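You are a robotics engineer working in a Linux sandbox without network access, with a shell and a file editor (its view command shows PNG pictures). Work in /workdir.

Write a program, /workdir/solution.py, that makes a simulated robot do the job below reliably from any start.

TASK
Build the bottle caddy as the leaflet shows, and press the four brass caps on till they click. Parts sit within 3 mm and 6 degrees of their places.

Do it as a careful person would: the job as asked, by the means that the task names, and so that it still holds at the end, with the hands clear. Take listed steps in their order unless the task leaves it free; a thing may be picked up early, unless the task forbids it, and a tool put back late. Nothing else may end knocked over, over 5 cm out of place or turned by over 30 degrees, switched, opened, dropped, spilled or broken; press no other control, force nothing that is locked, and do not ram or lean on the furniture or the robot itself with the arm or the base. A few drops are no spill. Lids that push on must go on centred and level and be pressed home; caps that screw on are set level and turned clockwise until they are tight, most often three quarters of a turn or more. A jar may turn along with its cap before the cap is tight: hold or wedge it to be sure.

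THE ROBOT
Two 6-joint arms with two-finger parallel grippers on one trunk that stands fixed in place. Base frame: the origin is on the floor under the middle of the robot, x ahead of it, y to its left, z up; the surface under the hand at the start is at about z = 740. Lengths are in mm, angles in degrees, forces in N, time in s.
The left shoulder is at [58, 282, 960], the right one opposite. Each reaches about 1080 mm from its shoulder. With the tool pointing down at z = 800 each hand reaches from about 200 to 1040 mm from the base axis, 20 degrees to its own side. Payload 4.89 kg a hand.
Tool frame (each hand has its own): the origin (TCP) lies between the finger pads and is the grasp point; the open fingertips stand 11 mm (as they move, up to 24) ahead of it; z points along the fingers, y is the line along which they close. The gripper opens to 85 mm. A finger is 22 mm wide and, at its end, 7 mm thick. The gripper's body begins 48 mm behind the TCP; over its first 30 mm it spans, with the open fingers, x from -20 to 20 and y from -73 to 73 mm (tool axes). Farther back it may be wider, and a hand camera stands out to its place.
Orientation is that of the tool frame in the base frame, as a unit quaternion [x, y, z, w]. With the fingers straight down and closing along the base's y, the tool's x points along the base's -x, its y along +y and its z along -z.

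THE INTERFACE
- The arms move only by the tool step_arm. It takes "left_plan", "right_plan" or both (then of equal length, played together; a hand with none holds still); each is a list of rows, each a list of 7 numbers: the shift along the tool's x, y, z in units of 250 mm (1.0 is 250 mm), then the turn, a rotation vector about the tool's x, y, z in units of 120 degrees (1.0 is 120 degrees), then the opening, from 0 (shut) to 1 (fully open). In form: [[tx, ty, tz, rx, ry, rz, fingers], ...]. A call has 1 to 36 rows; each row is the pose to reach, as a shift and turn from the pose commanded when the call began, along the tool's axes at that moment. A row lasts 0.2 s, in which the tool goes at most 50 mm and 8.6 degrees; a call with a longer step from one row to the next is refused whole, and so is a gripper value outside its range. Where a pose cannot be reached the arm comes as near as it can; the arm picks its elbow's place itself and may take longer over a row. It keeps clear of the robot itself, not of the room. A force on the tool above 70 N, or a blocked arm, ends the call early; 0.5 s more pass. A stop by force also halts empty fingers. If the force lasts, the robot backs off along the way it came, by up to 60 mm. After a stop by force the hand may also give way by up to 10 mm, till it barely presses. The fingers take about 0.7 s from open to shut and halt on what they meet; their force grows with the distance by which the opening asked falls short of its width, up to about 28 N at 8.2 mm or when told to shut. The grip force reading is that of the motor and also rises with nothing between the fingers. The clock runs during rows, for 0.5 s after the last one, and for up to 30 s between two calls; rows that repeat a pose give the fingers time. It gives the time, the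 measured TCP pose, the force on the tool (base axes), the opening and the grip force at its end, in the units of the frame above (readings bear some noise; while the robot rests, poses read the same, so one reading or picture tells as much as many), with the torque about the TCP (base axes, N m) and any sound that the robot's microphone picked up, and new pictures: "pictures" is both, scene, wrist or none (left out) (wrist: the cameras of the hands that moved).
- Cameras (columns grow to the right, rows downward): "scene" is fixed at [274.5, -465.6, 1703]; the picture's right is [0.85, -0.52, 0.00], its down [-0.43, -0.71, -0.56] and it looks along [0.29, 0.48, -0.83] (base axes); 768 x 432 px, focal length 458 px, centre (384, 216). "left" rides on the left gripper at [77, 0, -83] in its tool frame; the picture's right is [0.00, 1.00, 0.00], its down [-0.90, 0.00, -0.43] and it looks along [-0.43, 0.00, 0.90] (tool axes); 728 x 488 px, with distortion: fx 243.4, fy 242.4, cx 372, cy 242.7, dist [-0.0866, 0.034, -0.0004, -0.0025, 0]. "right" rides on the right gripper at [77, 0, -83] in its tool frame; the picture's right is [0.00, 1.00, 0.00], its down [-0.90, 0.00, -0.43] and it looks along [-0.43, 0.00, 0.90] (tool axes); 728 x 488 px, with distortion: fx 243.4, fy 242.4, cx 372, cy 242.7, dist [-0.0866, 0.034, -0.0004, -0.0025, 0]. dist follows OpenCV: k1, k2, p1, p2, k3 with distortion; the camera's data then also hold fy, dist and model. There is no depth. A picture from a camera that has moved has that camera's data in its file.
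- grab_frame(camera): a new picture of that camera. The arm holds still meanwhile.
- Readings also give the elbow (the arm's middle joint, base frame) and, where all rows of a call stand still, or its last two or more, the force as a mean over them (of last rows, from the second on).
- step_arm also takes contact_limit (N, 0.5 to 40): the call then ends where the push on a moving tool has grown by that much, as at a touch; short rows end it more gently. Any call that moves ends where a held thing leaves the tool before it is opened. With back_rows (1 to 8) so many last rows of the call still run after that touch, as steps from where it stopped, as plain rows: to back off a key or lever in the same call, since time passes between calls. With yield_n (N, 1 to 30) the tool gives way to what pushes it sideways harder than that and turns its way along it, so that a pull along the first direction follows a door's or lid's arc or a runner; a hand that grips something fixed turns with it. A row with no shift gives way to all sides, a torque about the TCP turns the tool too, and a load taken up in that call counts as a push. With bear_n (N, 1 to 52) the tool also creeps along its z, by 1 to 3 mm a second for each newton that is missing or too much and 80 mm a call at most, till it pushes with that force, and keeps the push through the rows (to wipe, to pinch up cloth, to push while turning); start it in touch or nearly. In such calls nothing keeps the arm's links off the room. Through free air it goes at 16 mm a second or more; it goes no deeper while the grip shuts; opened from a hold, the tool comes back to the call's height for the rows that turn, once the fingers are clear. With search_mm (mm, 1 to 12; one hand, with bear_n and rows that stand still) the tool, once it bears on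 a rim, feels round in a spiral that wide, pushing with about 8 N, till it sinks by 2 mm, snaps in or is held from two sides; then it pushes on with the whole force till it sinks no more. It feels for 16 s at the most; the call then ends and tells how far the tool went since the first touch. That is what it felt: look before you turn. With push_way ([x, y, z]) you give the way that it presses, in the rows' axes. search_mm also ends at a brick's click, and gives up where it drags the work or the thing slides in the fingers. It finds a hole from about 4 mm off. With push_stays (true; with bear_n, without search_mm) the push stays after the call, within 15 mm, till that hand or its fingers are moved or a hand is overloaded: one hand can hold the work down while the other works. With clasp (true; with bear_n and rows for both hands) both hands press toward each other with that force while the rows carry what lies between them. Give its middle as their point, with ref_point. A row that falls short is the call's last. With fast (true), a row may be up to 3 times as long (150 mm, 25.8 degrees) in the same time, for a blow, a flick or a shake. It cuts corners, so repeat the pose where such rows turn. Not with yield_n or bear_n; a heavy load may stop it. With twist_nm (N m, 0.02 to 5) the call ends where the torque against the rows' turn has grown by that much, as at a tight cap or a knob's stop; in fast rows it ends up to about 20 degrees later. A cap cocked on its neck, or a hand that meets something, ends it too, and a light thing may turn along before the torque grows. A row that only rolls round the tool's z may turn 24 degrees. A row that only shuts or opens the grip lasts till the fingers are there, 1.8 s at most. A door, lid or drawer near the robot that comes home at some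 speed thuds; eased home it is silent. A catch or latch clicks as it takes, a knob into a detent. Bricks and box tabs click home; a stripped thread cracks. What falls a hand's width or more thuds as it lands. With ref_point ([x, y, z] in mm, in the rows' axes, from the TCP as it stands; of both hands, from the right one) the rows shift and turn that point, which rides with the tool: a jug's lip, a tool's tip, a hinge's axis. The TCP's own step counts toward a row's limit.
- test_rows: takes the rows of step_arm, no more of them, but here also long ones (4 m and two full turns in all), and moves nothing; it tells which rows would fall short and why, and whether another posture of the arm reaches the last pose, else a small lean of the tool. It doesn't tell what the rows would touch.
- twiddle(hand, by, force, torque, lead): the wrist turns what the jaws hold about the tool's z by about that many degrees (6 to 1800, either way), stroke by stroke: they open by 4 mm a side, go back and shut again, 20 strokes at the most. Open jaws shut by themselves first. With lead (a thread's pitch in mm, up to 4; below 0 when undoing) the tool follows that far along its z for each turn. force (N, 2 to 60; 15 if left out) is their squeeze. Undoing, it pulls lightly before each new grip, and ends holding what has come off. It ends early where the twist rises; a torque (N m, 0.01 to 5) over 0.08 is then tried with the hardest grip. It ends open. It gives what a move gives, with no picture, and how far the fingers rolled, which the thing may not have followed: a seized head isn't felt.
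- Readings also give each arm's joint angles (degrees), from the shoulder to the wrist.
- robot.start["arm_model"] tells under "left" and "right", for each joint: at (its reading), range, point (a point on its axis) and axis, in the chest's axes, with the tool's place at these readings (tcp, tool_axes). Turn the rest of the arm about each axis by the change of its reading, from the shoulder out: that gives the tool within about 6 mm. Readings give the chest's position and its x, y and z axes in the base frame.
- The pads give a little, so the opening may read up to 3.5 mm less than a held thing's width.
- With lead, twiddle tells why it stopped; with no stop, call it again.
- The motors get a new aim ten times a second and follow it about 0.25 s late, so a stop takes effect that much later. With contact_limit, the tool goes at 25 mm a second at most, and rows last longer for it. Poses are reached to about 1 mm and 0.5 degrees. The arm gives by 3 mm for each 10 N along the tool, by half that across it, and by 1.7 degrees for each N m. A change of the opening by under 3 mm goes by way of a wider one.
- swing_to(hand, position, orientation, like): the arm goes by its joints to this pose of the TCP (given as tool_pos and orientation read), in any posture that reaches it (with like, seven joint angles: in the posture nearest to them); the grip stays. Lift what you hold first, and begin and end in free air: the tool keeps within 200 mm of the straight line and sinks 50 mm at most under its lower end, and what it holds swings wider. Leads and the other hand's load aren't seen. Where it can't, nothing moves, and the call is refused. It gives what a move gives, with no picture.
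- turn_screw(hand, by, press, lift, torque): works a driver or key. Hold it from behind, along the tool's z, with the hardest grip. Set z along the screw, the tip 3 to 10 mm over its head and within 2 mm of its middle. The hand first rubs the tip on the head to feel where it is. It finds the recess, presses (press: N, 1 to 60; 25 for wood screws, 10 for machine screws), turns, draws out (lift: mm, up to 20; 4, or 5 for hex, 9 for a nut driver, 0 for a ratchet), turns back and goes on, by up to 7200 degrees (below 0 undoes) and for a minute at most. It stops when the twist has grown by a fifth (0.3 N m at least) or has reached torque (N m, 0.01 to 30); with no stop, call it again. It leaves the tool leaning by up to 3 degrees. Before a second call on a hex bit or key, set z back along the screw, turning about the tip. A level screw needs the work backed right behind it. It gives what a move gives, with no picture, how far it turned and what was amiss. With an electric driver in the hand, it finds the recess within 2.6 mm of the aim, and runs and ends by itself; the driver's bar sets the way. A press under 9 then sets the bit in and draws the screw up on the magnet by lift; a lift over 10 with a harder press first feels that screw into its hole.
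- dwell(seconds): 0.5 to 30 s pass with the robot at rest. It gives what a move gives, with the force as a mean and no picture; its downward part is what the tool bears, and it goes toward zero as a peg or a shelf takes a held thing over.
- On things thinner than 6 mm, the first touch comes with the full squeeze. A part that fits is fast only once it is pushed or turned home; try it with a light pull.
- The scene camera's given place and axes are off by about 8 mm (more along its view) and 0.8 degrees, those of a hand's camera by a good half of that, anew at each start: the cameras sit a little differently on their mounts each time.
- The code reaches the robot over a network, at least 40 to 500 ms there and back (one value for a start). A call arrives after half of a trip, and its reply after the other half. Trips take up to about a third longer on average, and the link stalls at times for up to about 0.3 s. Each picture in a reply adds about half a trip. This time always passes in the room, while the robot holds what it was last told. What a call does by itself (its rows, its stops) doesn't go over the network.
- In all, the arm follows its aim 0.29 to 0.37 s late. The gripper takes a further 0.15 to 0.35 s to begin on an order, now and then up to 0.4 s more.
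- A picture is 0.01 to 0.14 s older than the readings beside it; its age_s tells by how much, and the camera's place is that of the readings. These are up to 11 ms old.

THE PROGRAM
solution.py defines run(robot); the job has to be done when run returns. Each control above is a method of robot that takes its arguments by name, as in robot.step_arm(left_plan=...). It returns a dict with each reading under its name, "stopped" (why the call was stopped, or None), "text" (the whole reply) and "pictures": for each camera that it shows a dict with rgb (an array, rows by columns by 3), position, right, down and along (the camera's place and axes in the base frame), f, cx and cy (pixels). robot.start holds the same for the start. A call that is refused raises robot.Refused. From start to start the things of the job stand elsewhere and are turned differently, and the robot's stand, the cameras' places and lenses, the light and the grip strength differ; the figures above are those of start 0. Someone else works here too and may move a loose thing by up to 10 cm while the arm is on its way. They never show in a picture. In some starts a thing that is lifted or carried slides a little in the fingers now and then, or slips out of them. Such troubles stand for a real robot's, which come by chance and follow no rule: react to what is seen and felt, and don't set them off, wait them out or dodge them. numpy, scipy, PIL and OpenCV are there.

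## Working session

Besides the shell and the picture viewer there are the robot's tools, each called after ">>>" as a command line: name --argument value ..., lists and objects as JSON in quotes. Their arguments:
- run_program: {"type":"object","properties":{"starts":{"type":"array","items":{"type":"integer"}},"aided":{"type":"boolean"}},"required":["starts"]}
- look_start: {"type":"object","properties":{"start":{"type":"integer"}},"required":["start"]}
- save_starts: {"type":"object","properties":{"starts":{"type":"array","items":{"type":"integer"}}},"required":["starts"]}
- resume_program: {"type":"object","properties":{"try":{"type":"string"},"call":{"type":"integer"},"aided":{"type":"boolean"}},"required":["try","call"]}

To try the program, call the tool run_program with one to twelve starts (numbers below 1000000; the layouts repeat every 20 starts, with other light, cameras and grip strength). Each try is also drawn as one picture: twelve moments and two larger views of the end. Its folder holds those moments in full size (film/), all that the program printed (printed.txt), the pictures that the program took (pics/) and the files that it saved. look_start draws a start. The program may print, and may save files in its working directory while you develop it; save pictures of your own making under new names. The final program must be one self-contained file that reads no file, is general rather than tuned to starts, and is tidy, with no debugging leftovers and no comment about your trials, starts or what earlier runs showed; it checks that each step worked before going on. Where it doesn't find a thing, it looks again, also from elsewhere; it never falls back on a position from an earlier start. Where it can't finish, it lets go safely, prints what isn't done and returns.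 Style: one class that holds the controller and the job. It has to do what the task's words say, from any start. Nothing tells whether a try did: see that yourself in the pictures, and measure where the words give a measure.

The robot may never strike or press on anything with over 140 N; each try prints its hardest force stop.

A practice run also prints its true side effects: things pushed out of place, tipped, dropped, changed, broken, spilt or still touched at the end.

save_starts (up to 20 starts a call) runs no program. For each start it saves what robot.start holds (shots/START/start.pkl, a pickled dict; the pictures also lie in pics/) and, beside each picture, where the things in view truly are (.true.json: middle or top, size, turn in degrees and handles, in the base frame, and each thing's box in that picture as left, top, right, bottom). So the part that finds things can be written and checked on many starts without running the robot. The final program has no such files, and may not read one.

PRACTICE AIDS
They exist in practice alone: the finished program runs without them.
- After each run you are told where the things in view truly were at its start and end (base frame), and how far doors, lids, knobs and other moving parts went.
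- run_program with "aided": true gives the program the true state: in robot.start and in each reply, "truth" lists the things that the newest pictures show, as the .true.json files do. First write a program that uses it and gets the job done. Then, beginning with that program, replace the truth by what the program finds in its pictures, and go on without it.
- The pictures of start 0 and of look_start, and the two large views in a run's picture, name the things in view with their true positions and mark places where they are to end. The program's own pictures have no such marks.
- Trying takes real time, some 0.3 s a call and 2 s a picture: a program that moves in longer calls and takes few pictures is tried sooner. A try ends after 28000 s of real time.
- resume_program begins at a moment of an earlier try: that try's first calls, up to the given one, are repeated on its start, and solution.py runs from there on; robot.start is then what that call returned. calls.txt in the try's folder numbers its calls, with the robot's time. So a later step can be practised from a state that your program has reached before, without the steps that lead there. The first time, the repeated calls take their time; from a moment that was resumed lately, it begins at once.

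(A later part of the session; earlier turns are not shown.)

View /workdir/scratch/a.png

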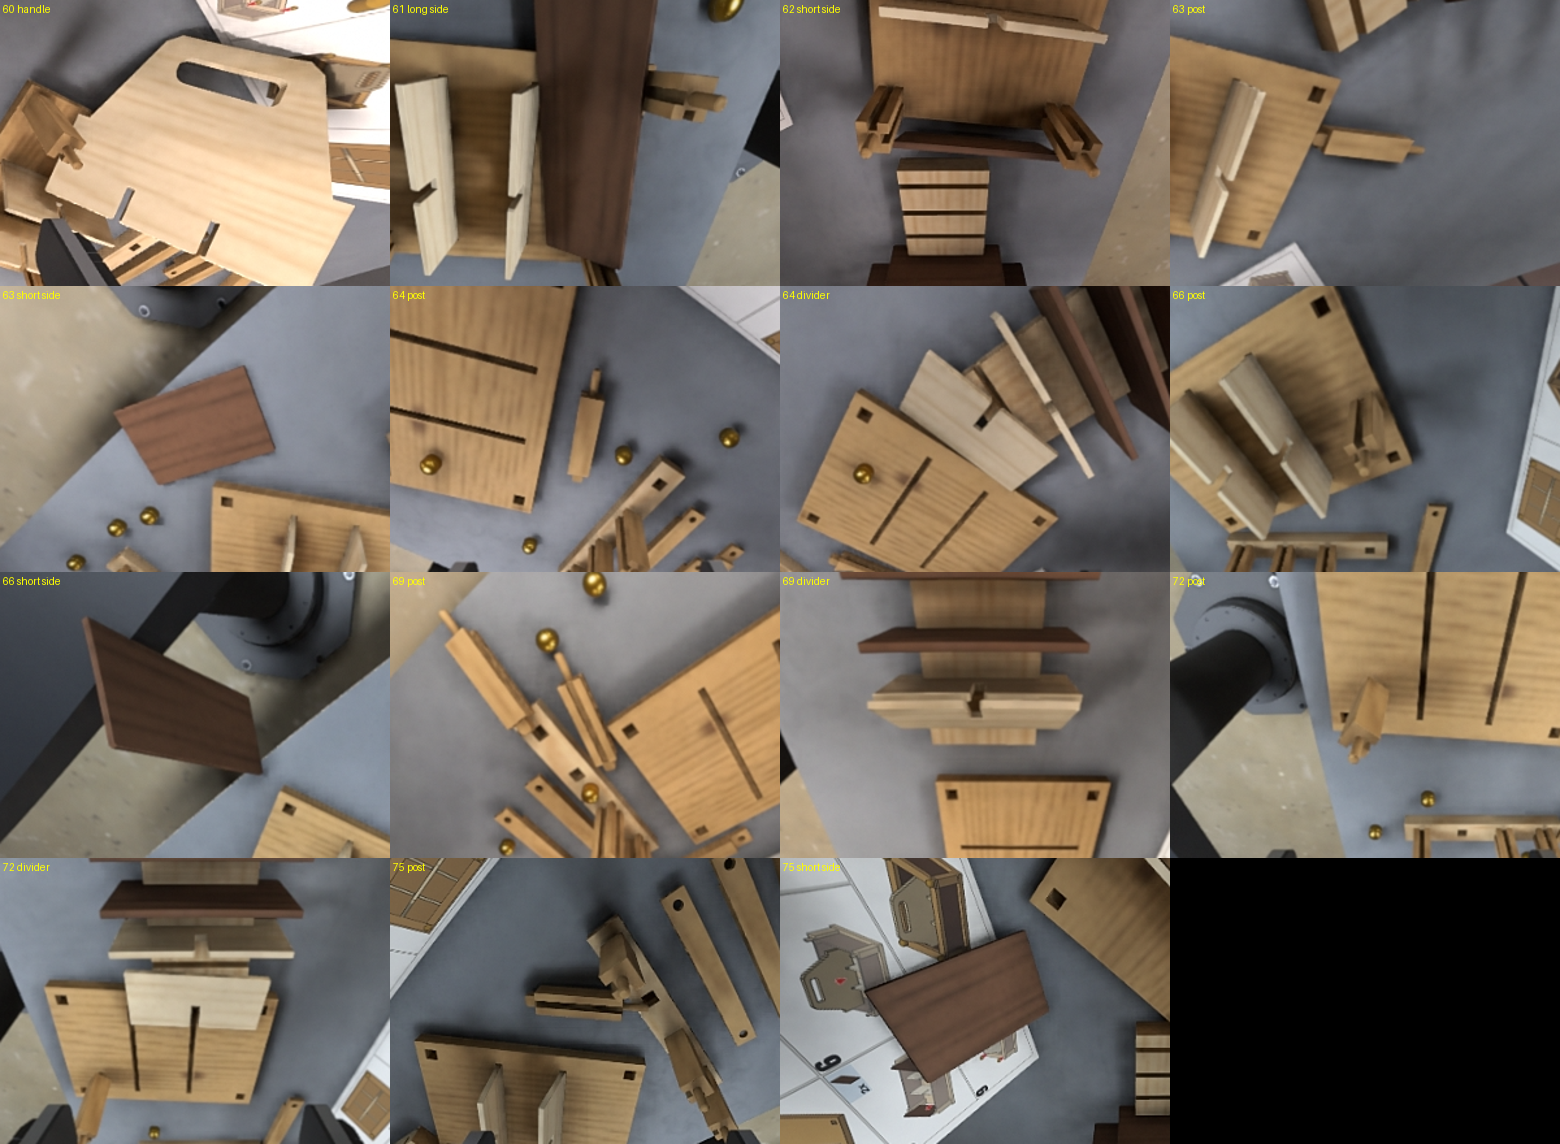

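```bash
cd /workdir && wc -l src/*.py && cat src/a_geometry.py src/b_vision.py
```

```text
  339 src/a_geometry.py
   58 src/b2_design.py
  279 src/b_vision.py
  242 src/c_motion.py
  515 src/d_job.py
   53 src/dev_drop.py
  130 src/dev_log.py
    6 src/z_run.py
 1622 total
"""Builds the bottle caddy of the leaflet with two arms.

Every part has a known shape. It is found by fitting that shape's edges to the
pictures of the hand cameras, which are first calibrated on the caddy's base.
Poses are 4 x 4 matrices; lengths are in mm, angles in degrees, forces in N.
"""
from functools import lru_cache
from itertools import islice, product
from types import SimpleNamespace

import cv2
import numpy as np
from scipy.ndimage import gaussian_filter1d
from scipy.spatial import ConvexHull, cKDTree
from scipy.spatial.transform import Rotation

HANDS = ("left", "right")
OTHER = {"left": "right", "right": "left"}
SIDE = {"left": 1, "right": -1}
SQUARE = ((-1, -1), (1, -1), (1, 1), (-1, 1))


# ---------------------------------------------------------------- poses

def pose(position=(0, 0, 0), yaw=0.0, pitch=0.0, roll=0.0):
    matrix = np.eye(4)
    matrix[:3, :3] = Rotation.from_euler("ZYX", [yaw, pitch, roll], degrees=True).as_matrix()
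    matrix[:3, 3] = position
    return matrix


def nudge(delta):
    """The pose given by a shift and a rotation vector."""
    matrix = np.eye(4)
    matrix[:3, :3] = Rotation.from_rotvec(delta[3:6], degrees=True).as_matrix()
    matrix[:3, 3] = delta[:3]
    return matrix


def inverse(matrix):
    return np.linalg.inv(matrix)


def offset(start, end):
    """Shift and rotation vector from one pose to another, in the axes of the first."""
    step = inverse(start) @ end
    return np.r_[step[:3, 3], Rotation.from_matrix(step[:3, :3]).as_rotvec(degrees=True)]


def placed(matrix, points):
    return np.asarray(points, float) @ matrix[:3, :3].T + matrix[:3, 3]


def shifted(matrix, shift):
    return pose(shift) @ matrix


def raised(matrix, height):
    return pose((0, 0, height)) @ matrix


def backed(tool, distance):
    return tool @ pose((0, 0, -distance))


def yaw_of(matrix):
    """The turn about the vertical that is left once the tilt is taken out."""
    return np.degrees(np.arctan2(matrix[1, 0] - matrix[0, 1], matrix[0, 0] + matrix[1, 1]))


def tilt_of(matrix):
    return np.degrees(np.arccos(np.clip(matrix[2, 2], -1, 1)))


def wrapped(angle):
    return (angle + 180) % 360 - 180


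def levelled(matrix):
    return pose(matrix[:3, 3], yaw_of(matrix))


def length(vector):
    return float(np.linalg.norm(vector))


DOWN = np.diag([-1.0, 1.0, -1.0, 1.0])
MOUNT = pose((76.85, 0, -83.07), pitch=-25.44) @ pose(yaw=90)


def hand_pose(position, yaw=0.0, pitch=0.0, roll=0.0):
    """Fingers down and the camera behind them; a positive pitch points them ahead."""
    return pose(position, yaw, -pitch, roll) @ DOWN


def looking_at(point, azimuth, distance, rise):
    """The hand's pose for a view of a point from a side and from above, clear of the fingers."""
    tool = hand_pose((0, 0, 0), azimuth + 180, np.degrees(np.arctan2(distance, rise)) - 20)
    eye = point + placed(pose(yaw=azimuth), (distance, 0, rise))
    return shifted(tool, eye - (tool @ MOUNT)[:3, 3])


# ---------------------------------------------------------------- shapes

def box(x, y, z):
    """Corners of a box; each side is a half width or a (from, to) pair."""
    return np.array(list(product(*[s if np.ndim(s) else (-s, s) for s in (x, y, z)])), float)


def slab(outline, half):
    """Corners of an (x, z) outline that is given a thickness along y."""
    return np.array([(x, y, z) for x, z in outline for y in (-half, half)], float)


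def lathe(profile, count=48):
    """Points of a (radius, z) profile that is turned about z."""
    angles = np.linspace(0, 2 * np.pi, count, endpoint=False)
    return np.array([(r * np.cos(a), r * np.sin(a), z) for r, z in profile for a in angles])


def loop(points):
    points = np.asarray(points, float)
    return list(zip(points, np.roll(points, -1, 0)))


def rectangle(x, y, half_x, half_y, z):
    return loop([(x + i * half_x, y + j * half_y, z) for i, j in SQUARE])


def prism(points, shift):
    """Edges of a flat outline that is swept along a shift."""
    points = np.asarray(points, float)
    return loop(points) + loop(points + shift) + [(p, p + shift) for p in points]


def board(outline, half):
    return prism([(x, -half, z) for x, z in outline], (0, 2 * half, 0))


def mirrored(half_outline):
    return half_outline + [(-x, z) for x, z in reversed(half_outline)]


def solid(corners):
    """A convex body, as its corners and the planes of its faces."""
    hull = ConvexHull(corners)
    return SimpleNamespace(corners=corners[hull.vertices], planes=np.unique(hull.equations.round(4), axis=0),
                           triangles=corners[hull.simplices])


def skin(solids, spacing):
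    """Points that cover the surface of some bodies."""
    points = []
    for a, b, c in np.concatenate([body.triangles for body in solids]):
        n = int(max(length(b - a), length(c - a), length(c - b)) / spacing) + 1
        i, j = np.nonzero(np.add.outer(np.arange(n + 1), np.arange(n + 1)) <= n)
        points.append(a + np.outer(i, b - a) / n + np.outer(j, c - a) / n)
    points = np.concatenate(points)
    first = np.unique(np.round(points / (0.6 * spacing)), axis=0, return_index=True)[1]
    return np.concatenate([points[first]] + [body.corners for body in solids])


def along_edges(edges, spacing=3.0, inset=1.5):
    """Points on edges, clear of their ends, and the edges' directions there."""
    points, directions = [np.zeros((0, 3))], [np.zeros((0, 3))]
    for a, b in edges:
        size = length(b - a)
        count = int((size - 2 * inset) / spacing) + 1
        steps = np.linspace(inset, size - inset, count) / size if count > 1 else [0.5]
        points.append(a + np.outer(steps, b - a))
        directions.append(np.tile((b - a) / size, (len(steps), 1)))
    return np.concatenate(points), np.concatenate(directions)


def shape(bodies, edges=(), rounds=(), spacing=8.0):
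    """bodies hide and bump; edges, and the contours of the rounds, are what pictures show."""
    solids = [solid(np.asarray(corners, float)) for corners in bodies]
    points, directions = along_edges(edges)
    return SimpleNamespace(solids=solids, corners=np.concatenate([body.corners for body in solids]),
                           skin=skin(solids, spacing), points=points, directions=directions, rounds=rounds)


# The origin of the base is the middle of its top, that of a post the middle of its
# shoulder, with the grooves toward +x and +y, and that of the rest the middle of the foot.
BASE_HEIGHT, POST_HEIGHT, DOWEL_TOP, TENON, RAIL_HEIGHT = 20.0, 90.0, 116.0, 13.0, 16.0
POST_X, POST_Y, DIVIDER_X, GROOVE_DEPTH = 117.0, 80.0, 38.0, 6.5
CAP_RADIUS, CAP_HEIGHT = 10.0, 18.5


def block_shape(half_x, half_y, height):
    corners = [(i * half_x, j * half_y, 0) for i, j in SQUARE]
    return shape([box(half_x, half_y, (0, height))], prism(corners, (0, 0, height)))


def base_shape():
    edges = prism([(i * 133.6, j * 96.6, 0) for i, j in SQUARE], (0, 0, -BASE_HEIGHT))
    for side in (-1, 1):
        edges += rectangle(side * DIVIDER_X, 0, 3.8, 76.9, 0)
        edges += rectangle(side * POST_X, POST_Y, 6.8, 6.8, 0) + rectangle(side * POST_X, -POST_Y, 6.8, 6.8, 0)
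    return shape([box(133.6, 96.6, (-BASE_HEIGHT, 0))], edges)


def post_shape():
    section = [(-12, -12), (12, -12), (12, -3.6), (6, -3.6), (6, 3.6), (12, 3.6), (12, 12),
               (3.6, 12), (3.6, 6), (-3.6, 6), (-3.6, 12), (-12, 12)]
    edges = prism([(x, y, 0) for x, y in section], (0, 0, POST_HEIGHT))
    edges += [(np.array([x, y, 0.0]), np.array([x, y, 2 - TENON])) for x in (-6, 6) for y in (-6, 6)]
    edges += rectangle(0, 0, 4, 4, -TENON)
    dowel = [(4, POST_HEIGHT), (4, DOWEL_TOP - 1.5), (2.8, DOWEL_TOP)]
    tenon = np.r_[box(6, 6, (2 - TENON, 0)), box(4, 4, (-TENON, 0))]
    return shape([box(12, 12, (0, POST_HEIGHT)), lathe(dowel, 8), tenon], edges, [lathe(dowel)])


def panel_shape(half, height, notch=()):
    return shape([box(half, 3, (0, height))], board(mirrored([(half, 0), (half, height), *notch]), 3))


def handle_shape():
    upper = [(101, 89), (63, 188), (52, 200)]
    outline = mirrored([(34.5, 0), (34.5, 35), (41.5, 35), (41.5, 0), (113, 0), (113, 89), *upper])
    hole = mirrored([(38, 151), (43, 156), (43, 172), (38, 177)])
    return shape([box(113, 4.5, (0, 89)), slab(mirrored(upper), 4.5)], board(outline, 4.5) + board(hole, 4.5))


def rail_shape(span, lap_below):
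    """A rail whose ends are half as high as its middle, with a hole in each."""
    low, high = (0, 8) if lap_below else (8, 16)
    side = ([(span + 12, 0), (span + 12, 8), (span - 12.5, 8), (span - 12.5, 16)] if lap_below else
            [(span - 12.5, 0), (span - 12.5, 8), (span + 12, 8), (span + 12, 16)])
    edges = board(mirrored(side), 12)
    for x, z in product((-span, span), (low, high)):
        edges += loop(lathe([(4.6, z)], 16) + (x, 0, 0))
    return shape([box(span - 12.5, 12, (0, 16)), box(span + 12, 12, (low, high))], edges)


def cap_shape():
    dome = [(CAP_RADIUS * np.cos(a), CAP_HEIGHT - 8 + 8 * np.sin(a)) for a in np.linspace(0, 1.45, 7)]
    profile = [(CAP_RADIUS, 0)] + dome
    return shape([lathe(profile[:2] + profile[4::3], 10)], rounds=[lathe(profile)])


def leaflet_shape():
    """A sheet that leans back on a prop, from its foot toward +x."""
    sheet = [(0, -210, 0), (0, 210, 0), (148.5, 210, 257), (148.5, -210, 257)]
    return shape([slab([(0, 0), (148.5, 257), (200, 0)], 210)], loop(sheet))


SHAPES = {
    "base": base_shape(),
    "divider": panel_shape(76, 77, [(5, 77), (5, 41)]),
    "post": post_shape(),
    "long side": panel_shape(110, 89),
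    "short side": panel_shape(73, 89),
    "handle": handle_shape(),
    "long rail": rail_shape(POST_X, True),
    "short rail": rail_shape(POST_Y, False),
    "cap": cap_shape(),
    "rack": block_shape(131, 50, 31),
    "stand": block_shape(115, 18, 20),
    "leaflet": leaflet_shape(),
    "finished caddy": shape([box(130, 93, (0, DOWEL_TOP + 10)), box(113, 5, (0, 200))]),
}


def finger_tip(width):
    """How far the fingertips stand ahead of the TCP at an opening."""
    return np.sqrt(57.15 ** 2 - (width / 2 - 5) ** 2) - 33


def depth_of(form, grasp):
    """How far a part reaches in between the fingers."""
    points = placed(inverse(grasp), form.skin)
    return finger_tip(20) - points[np.abs(points[:, 0]) < 16, 2].min()


@lru_cache(maxsize=None)
def gripper_shape(width):
    """The hand in its tool frame; its last body is the camera."""
    inner, tip = width / 2, finger_tip(width)
    elbow = (61 + 12 * (width / 85) ** 2, -64 - 14 * width / 85)
    bodies = [box(16, 24, (-97, -48)), lathe([(39, -95), (39, -170), (46, -172), (46, -290)], 12),
              box((-56, -28), 20, (-126, -80))]
    for side in (-1, 1):
        link = [(14, inner, tip - 38), (14, inner + 14, tip - 38), (14, inner + 27, tip - 45),
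                (14, *elbow), (14, elbow[0], elbow[1] - 12), (20, inner + 3, tip - 62), (20, 7, -88), (20, 30, -100)]
        bodies.append(np.r_[box(11, (inner, inner + 7), (tip - 38, tip)),
                            box(11, (inner, inner + 13), (tip - 38, tip - 6))] * (1, side, 1))
        bodies.append([(i * x, side * y, z) for x, y, z in link for i in (-1, 1)])
    bodies.append(slab([(38, -128), (70, -88), (90, -68), (104, -68), (120, -150), (38, -150)], 21))
    return shape(bodies, spacing=6.0)


def bodies_of(form, matrix):
    """The bodies of a shape, put at a pose."""
    back = inverse(matrix)
    return [SimpleNamespace(corners=placed(matrix, body.corners), planes=body.planes @ back) for body in form.solids]


def compound(pieces):
    """One shape out of several, each at a pose."""
    return SimpleNamespace(solids=[body for form, matrix in pieces for body in bodies_of(form, matrix)],
                           points=np.concatenate([placed(matrix, form.points) for form, matrix in pieces]),
                           directions=np.concatenate([form.directions @ matrix[:3, :3].T for form, matrix in pieces]),
                           rounds=[placed(matrix, cloud) for form, matrix in pieces for cloud in form.rounds])


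def gap(points, bodies, most=40.0):
    """The least distance from points to bodies, negative inside; no more than most."""
    low, high = points.min(0) - most, points.max(0) + most
    least = most
    for body in bodies:
        start, end = body.corners.min(0), body.corners.max(0)
        if (start < high).all() and (end > low).all():
            near = points[((points > start - most) & (points < end + most)).all(1)]
            if len(near):
                by_planes = (near @ body.planes[:, :3].T + body.planes[:, 3]).max(1)
                by_bounds = np.linalg.norm(np.maximum(0, np.maximum(start - near, near - end)), axis=1)
                least = min(least, np.where(by_bounds > 0, np.maximum(by_planes, by_bounds), by_planes).min())
    return least


def encloses(body, points):
    return (points @ body.planes[:, :3].T + body.planes[:, 3]).max() < 0


def hidden(eye, points, bodies, margin):
    """Which points lie behind the bodies, grown by a margin, as seen from the eye."""
    covered = np.zeros(len(points), bool)
    rays = points - eye
    for body in bodies:
        room = margin - (body.planes[:, :3] @ eye + body.planes[:, 3])
        rate = rays @ body.planes[:, :3].T
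        rate[np.abs(rate) < 1e-9] = 1e-9
        share = room / rate
        enter = np.where(rate < 0, share, 0).max(1)
        leave = np.where(rate > 0, share, 1).min(1)
        covered |= np.maximum(enter, 0) < np.minimum(leave, 1)
    return covered


# ---------------------------------------------------------------- pictures

CELL = 2.0
LINEAR = ((np.arange(256) / 255) ** 2.2).astype(np.float32)


def project(view, points, camera=None):
    """Pixels of points, and which of them lie inside the picture."""
    camera = view.camera if camera is None else camera
    local = (points - camera[:3, 3]) @ camera[:3, :3]
    depth = np.maximum(local[..., 2], 1e-3)
    x, y = np.clip(local[..., 0] / depth, -3, 3), np.clip(local[..., 1] / depth, -3, 3)
    k1, k2, p1, p2, k3 = view.dist
    r = x * x + y * y
    radial = 1 + r * (k1 + r * (k2 + r * k3))
    u = (x * radial + 2 * p1 * x * y + p2 * (r + 2 * x * x)) * view.focal[0] + view.centre[0]
    v = (y * radial + p1 * (r + 2 * y * y) + 2 * p2 * x * y) * view.focal[1] + view.centre[1]
    rows, columns = view.rgb.shape[:2]
    return np.stack([u, v], -1), (local[..., 2] > 20) & (u > 5) & (u < columns - 6) & (v > 5) & (v < rows - 6)


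def sample(image, pixels):
    pixels = pixels.astype(np.float32)
    return cv2.remap(image, pixels[..., 0], pixels[..., 1], cv2.INTER_LINEAR, borderMode=cv2.BORDER_REPLICATE)


def contour(view, cloud):
    """Points and directions along the silhouette of a convex cloud."""
    local = placed(inverse(view.camera), cloud)
    if local[:, 2].min() < 20:
        return np.zeros((0, 3)), np.zeros((0, 3))
    ring = cloud[ConvexHull(local[:, :2] / local[:, 2:], qhull_options="QJ").vertices]
    points, directions = along_edges(loop(ring), 1.5, 0.75)
    first = np.unique(np.round(points / 1.2), axis=0, return_index=True)[1]
    return points[first], directions[first]


def visible_edges(view, form, matrix, others):
    """Edge points of a shape that a view can show: their places, pixels and normals."""
    pieces = [(placed(matrix, form.points), form.directions @ matrix[:3, :3].T)]
    pieces += [contour(view, placed(matrix, cloud)) for cloud in form.rounds]
    points, directions = (np.concatenate(column) for column in zip(*pieces))
    keep = project(view, points)[1]
    eye = view.camera[:3, 3]
    for bodies, margin in ((bodies_of(form, matrix), -0.25), (view.hands, 1.5), (others, 0.8)):
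        keep[keep] = ~hidden(eye, points[keep], bodies, margin)
    points, directions = points[keep], directions[keep]
    pixels = project(view, points)[0]
    tangents = project(view, points + directions)[0] - pixels
    scale = np.linalg.norm(tangents, axis=1)
    normals = tangents[:, ::-1] * (-1, 1) / np.maximum(scale, 1e-6)[:, None]
    # Edges that run side by side within the blur cannot be told apart.
    i, j = cKDTree(pixels).query_pairs(6.0, output_type="ndarray").T
    apart = np.abs(((pixels[j] - pixels[i]) * normals[i]).sum(1))
    twins = (np.abs((normals[i] * normals[j]).sum(1)) > 0.95) & (apart > 1.0) & (apart < 3.2)
    keep = scale > 0.2
    keep[i[twins]] = keep[j[twins]] = False
    return SimpleNamespace(points=points[keep], pixels=pixels[keep], normals=normals[keep],
                           weights=np.minimum(1, scale[keep] * 1.5))


def steepness(view, edges, reach):
    """How fast the light changes across each edge point, every half pixel to either side,
    and the same as a contrast. A lens blurs light, so edges are placed in linear values."""
    steps = np.arange(-reach - 2, reach + 2.1, 0.5)
    across = edges.pixels[:, None] + steps[:, None] * edges.normals[:, None]
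    sideways = (edges.normals[:, ::-1] * (1, -1))[:, None]
    light = LINEAR[view.rgb]
    colours = sum(sample(light, across + k * sideways) for k in (-1.2, 0, 1.2)) / 3
    change = 2 * np.linalg.norm(gaussian_filter1d(colours, 1.6, axis=1, order=1), axis=2)
    return steps, change, 50 * change / (0.012 + gaussian_filter1d(colours.mean(2), 4, axis=1))


def nearest_edge(steps, change, steep, reach):
    """For each profile, where its best edge within reach lies, and how distinct that is (0 to 1)."""
    peaks = np.zeros(change.shape, bool)
    peaks[:, 1:-1] = (change[:, 1:-1] >= change[:, :-2]) & (change[:, 1:-1] > change[:, 2:])
    merit = peaks * (np.abs(steps) <= reach) * np.minimum(steep, 30) * np.exp(-0.5 * (steps / reach) ** 2)
    rows, best = np.arange(len(steep)), merit.argmax(1).clip(1, len(steps) - 2)
    before, top, after = (change[rows, best + k] for k in (-1, 0, 1))
    place = steps[best] + np.clip(0.25 * (before - after) / np.minimum(before - 2 * top + after, -1e-9), -0.3, 0.3)
    return place, np.clip((steep[rows, best] - 3) / 10, 0, 1) * (merit[rows, best] > 0)


def leverage(view, edges, pivot):
    """Pixels by which each edge point moves across its edge, for each mm and degree about a pivot."""
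    local = placed(inverse(pivot), edges.points)
    moved = [project(view, placed(pivot @ nudge(0.05 * axis), local))[0] for axis in np.eye(6)]
    return np.stack([((pixels - edges.pixels) * edges.normals).sum(1) / 0.05 for pixels in moved], 1)


def robust_step(levers, errors, weights, prior, pull, scale):
    """A least squares step that disregards outliers."""
    step = np.zeros(levers.shape[1])
    for _ in range(6):
        trust = weights / (1 + ((errors - levers @ step) / scale) ** 2)
        information = levers.T @ (levers * trust[:, None]) + np.diag(prior)
        step = np.linalg.solve(information, levers.T @ (trust * errors) + prior * pull)
    return step


def best_shift(levers, steep, weights, centre, spread):
    """The change of pose, within twice its spread, that lays most edge points on edges."""
    merit = np.minimum(steep / 20, 1)
    merit = (merit - 0.6 * gaussian_filter1d(merit, 7, axis=1)) * weights[:, None]
    random = np.random.default_rng(0)
    rows, middle = np.arange(len(merit)), merit.shape[1] // 2
    tries = np.r_[[np.zeros(6)], centre + random.uniform(-2, 2, (3000, 6)) * spread]
    for share in (0.25, 0.1, 0.04, 0.0):
        columns = np.clip(np.rint(2 * tries @ levers.T).astype(int) + middle, 0, 2 * middle)
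        scores = merit[rows, columns].sum(1) * np.exp(-0.015 * (((tries - centre) / spread) ** 2).sum(1))
        best = tries[np.argsort(-scores)[:30]]
        tries = np.r_[best, best.repeat(20, 0) + random.normal(0, share, (600, 6)) * spread]
    return best[0]


def fit(views, form, guess, spread, others=(), pivot=None):
    """Fits a shape's pose to the edges in some views.

    spread says how far off the guess may be, in shifts and turns about the pivot (else about the
    guess). The result has the pose, how many edge points should show, and as its support the share
    of them that do; that is cut where the last view, or the edges across one axis, do much worse.
    """
    pivot = guess if pivot is None else pivot
    spread = np.maximum(np.asarray(spread, float), 1e-3)
    rest, delta = inverse(pivot) @ guess, np.zeros(6)
    for stage in ("wide", "wide", 2.5, 1.5, 1.5):
        frame = pivot @ nudge(delta)
        seen = [(view, visible_edges(view, form, frame @ rest, others)) for view in views]
        seen = [(view, edges) for view, edges in seen if len(edges.points)]
        if sum(len(edges.points) for _, edges in seen) < 8:
            return SimpleNamespace(pose=guess, count=0, support=0.0, parts=np.zeros(4))
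        levers = np.concatenate([leverage(view, edges, frame) for view, edges in seen])
        weights = np.concatenate([edges.weights * view.weight for view, edges in seen])
        reach = stage
        if stage == "wide":
            reach = int(np.clip(2 * np.percentile(np.linalg.norm(levers * spread, axis=1), 90), 3, 40))
        profiles = [steepness(view, edges, reach) for view, edges in seen]
        steps, change, steep = profiles[0][0], *(np.concatenate([each[k] for each in profiles]) for k in (1, 2))
        if stage == "wide":
            some = slice(None, None, len(steep) // 700 + 1)
            step = best_shift(levers[some], steep[some], weights[some], -delta, spread)
        else:
            errors, clear = nearest_edge(steps, change, steep, reach)
            step = robust_step(levers, errors, 0.5 * weights * clear, spread ** -2, -delta, 0.5)
        delta = offset(pivot, frame @ nudge(step))
    met = np.minimum(1, 2 * clear) * (np.abs(errors - levers @ step) < 0.9)
    newest = weights * (np.arange(len(weights)) >= len(weights) - len(seen[-1][1].points))
    bearing = weights * levers[:, :2].T ** 2 / ((levers[:, :3] ** 2).sum(1) + 1e-9)
    overall, newest, *sides = (share @ met / (share.sum() + 1e-9) for share in (weights, newest, *bearing))
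    return SimpleNamespace(pose=pivot @ nudge(delta) @ rest, count=weights.sum(), parts=(overall, newest, *sides),
                           support=min(overall, newest + 0.15, min(sides) + 0.2))


def clearest(views, points, others, count):
    """The views that show most of some points, and from nearest; the best comes last."""
    points = points[::len(points) // 60 + 1]

    def merit(view):
        eye = view.camera[:3, 3]
        shown = project(view, points)[1] & ~hidden(eye, points, view.hands + others, 0)
        return shown.mean() ** 3 / length(points.mean(0) - eye)

    return sorted(views, key=merit)[-count:]


def calibrate(views, base, others=()):
    """Finds how a camera sits on its hand, and the base's pose, from views of the base."""
    change = np.zeros(10)
    prior = np.array([4, 4, 5, 0.6, 0.6, 0.6, 20, 20, 10, 10.0]) ** -2
    for reach in (24, 18, 14, 9, 6, 4, 2.5, 1.5, 1.5):
        mount, matrix = MOUNT @ nudge(change[:6]), base @ pose(change[6:9], change[9])
        rows = []
        for view in views:
            view.camera = view.tool @ mount
            edges = visible_edges(view, SHAPES["base"], matrix, others)
            if len(edges.points):
                errors, clear = nearest_edge(*steepness(view, edges, reach), reach)
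                levers = np.c_[-leverage(view, edges, view.camera), leverage(view, edges, matrix)[:, [0, 1, 2, 5]]]
                rows.append((levers, errors, edges.weights * clear, edges.weights))
        levers, errors, trust, _ = (np.concatenate(column) for column in zip(*rows))
        step = robust_step(levers, errors, 0.5 * trust, prior, -change, max(0.4, reach / 5))
        change += step
    supports = [trust @ (np.abs(errors - levers @ step) < 0.9) / weights.sum() for levers, errors, trust, weights in rows]
    return SimpleNamespace(mount=MOUNT @ nudge(change[:6]), pose=base @ pose(change[6:9], change[9]), supports=supports)


def from_above(view, area, height, others=()):
    """A view redrawn as a map of a level plane, rows along x, and where that map holds."""
    x, y = np.meshgrid(np.arange(*area[0], CELL), np.arange(*area[1], CELL), indexing="ij")
    points = np.stack([x, y, np.full(x.shape, height)], -1)
    pixels, known = project(view, points)
    coarse = points[::3, ::3]
    eye = view.camera[:3, 3]
    covered = hidden(eye, coarse.reshape(-1, 3), view.hands, 4) | hidden(eye, coarse.reshape(-1, 3), others, 2)
    covered = cv2.dilate(covered.reshape(coarse.shape[:2]).astype(np.uint8), np.ones((2, 2), np.uint8), anchor=(0, 0))
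    known &= covered.repeat(3, 0).repeat(3, 1)[:x.shape[0], :x.shape[1]] == 0
    known &= np.linalg.norm(points - eye, axis=-1) < 2.2 * (eye[2] - height)
    return sample(view.rgb, pixels).astype(np.float32), known


def tint_map(views, area, height, others=(), channel=0):
    """How much redder (channel 0) or greener (1) than blue each spot of a level plane is, in the view that
    shows it least so: the table is grey, and what stands on that spot looks tinted from everywhere."""
    layers = []
    for view in views:
        colours, known = from_above(view, area, height, others)
        layers.append(np.where(known, (colours[..., channel] - colours[..., 2]) / (colours.sum(2) + 30), np.inf))
    tint = np.min(layers, 0)
    known = np.isfinite(tint)
    grey = np.percentile(tint[known], 30) if known.any() else 0
    return np.where(known, tint - grey, 0).astype(np.float32)


def white_map(views, area, height):
    """How much whiter than the table each spot of a level plane is in most views, on the scale of a tint."""
    layers = []
    for view in views:
        colours, known = from_above(view, area, height)
        if known.sum() > 5000:
            white = colours.min(2)
            layers.append(np.ma.masked_where(~known, white / (np.median(white[known]) + 1) - 1))
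    return 0.4 * np.ma.median(np.ma.stack(layers), 0).filled(0).astype(np.float32)


def peaks(scores, count, apart):
    """The cells with the best scores, some way apart, as far as they stand out."""
    scores, cells = scores.copy(), []
    while len(cells) < count and scores.max() > 0.04:
        cells.append(np.unravel_index(scores.argmax(), scores.shape))
        cv2.circle(scores, (int(cells[-1][1]), int(cells[-1][0])), int(apart / CELL), -1, -1)
    return cells


def rectangles(tint, area, size, count):
    """The likeliest places and turns of a tinted rectangle with grey all round it."""
    long, wide = (max(1, int(side / CELL / 2)) for side in size)
    rows, columns = tint.shape
    span = int(np.hypot(rows, columns)) + 1
    best, best_yaw = np.full(tint.shape, -1, np.float32), np.zeros(tint.shape)
    for yaw in range(0, 180, 3):
        turn = cv2.getRotationMatrix2D((columns / 2, rows / 2), -yaw, 1)
        turn[:, 2] += ((span - columns) / 2, (span - rows) / 2)
        turned = cv2.warpAffine(np.clip(tint, 0, 0.2), turn, (span, span))

        def patches(half_long, half_wide, *offsets):
            means = cv2.blur(turned, (2 * half_wide + 1, 2 * half_long + 1))
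            return [np.roll(means, shift, (0, 1)) for shift in offsets]

        piece, inner = long // 5 + 1, max(1, wide - 2)
        inside = patches(piece, inner, *[(k, 0) for k in np.linspace(piece + 2 - long, long - piece - 2, 5).astype(int)])
        around = patches(long, 2, (0, -wide - 5), (0, wide + 5)) + patches(2, inner, (-long - 5, 0), (long + 5, 0))
        scores = (np.min(inside, 0) + np.mean(inside, 0)) / 2 - np.mean(around, 0)
        scores = cv2.warpAffine(scores, turn, (columns, rows), flags=cv2.WARP_INVERSE_MAP | cv2.INTER_LINEAR)
        best_yaw[scores > best] = yaw
        best = np.maximum(best, scores)
    return [(area[0][0] + CELL * i, area[1][0] + CELL * j, best_yaw[i, j]) for i, j in peaks(best, count, 20)]


def discs(tint, area, radius, count):
    """The likeliest places of a tinted disc with grey all round it."""
    distance = CELL * np.hypot(*np.mgrid[-12:13, -12:13])
    inside, around = distance < radius - 2, (distance > radius + 5) & (distance < radius + 12)
    scores = cv2.filter2D(tint, -1, (inside / inside.sum() - around / around.sum()).astype(np.float32))
    return [(area[0][0] + CELL * i, area[1][0] + CELL * j, 0) for i, j in peaks(scores, count, 20)]


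def candidates(kind, views, area, others):
    """Poses on the table at which a kind of thing may stand, the likeliest first."""
    if kind == "leaflet":
        places = rectangles(white_map(views, area, TABLE + 8), area, (420, 16), 4)
        return [pose((x, y, TABLE), yaw - 90) @ pose((-8, 0, 0)) for x, y, yaw in places]
    if kind == "cap":
        places = discs(tint_map(views, area, TABLE + 9, others, 1), area, CAP_RADIUS, 7)
    else:
        size = np.ptp(SHAPES[kind].skin, axis=0)
        places = rectangles(tint_map(views, area, TABLE + size[2] / 2, others), area, size[:2], 6)
    return [pose((x, y, TABLE - SHAPES[kind].skin[:, 2].min()), yaw) for x, y, yaw in places]
```

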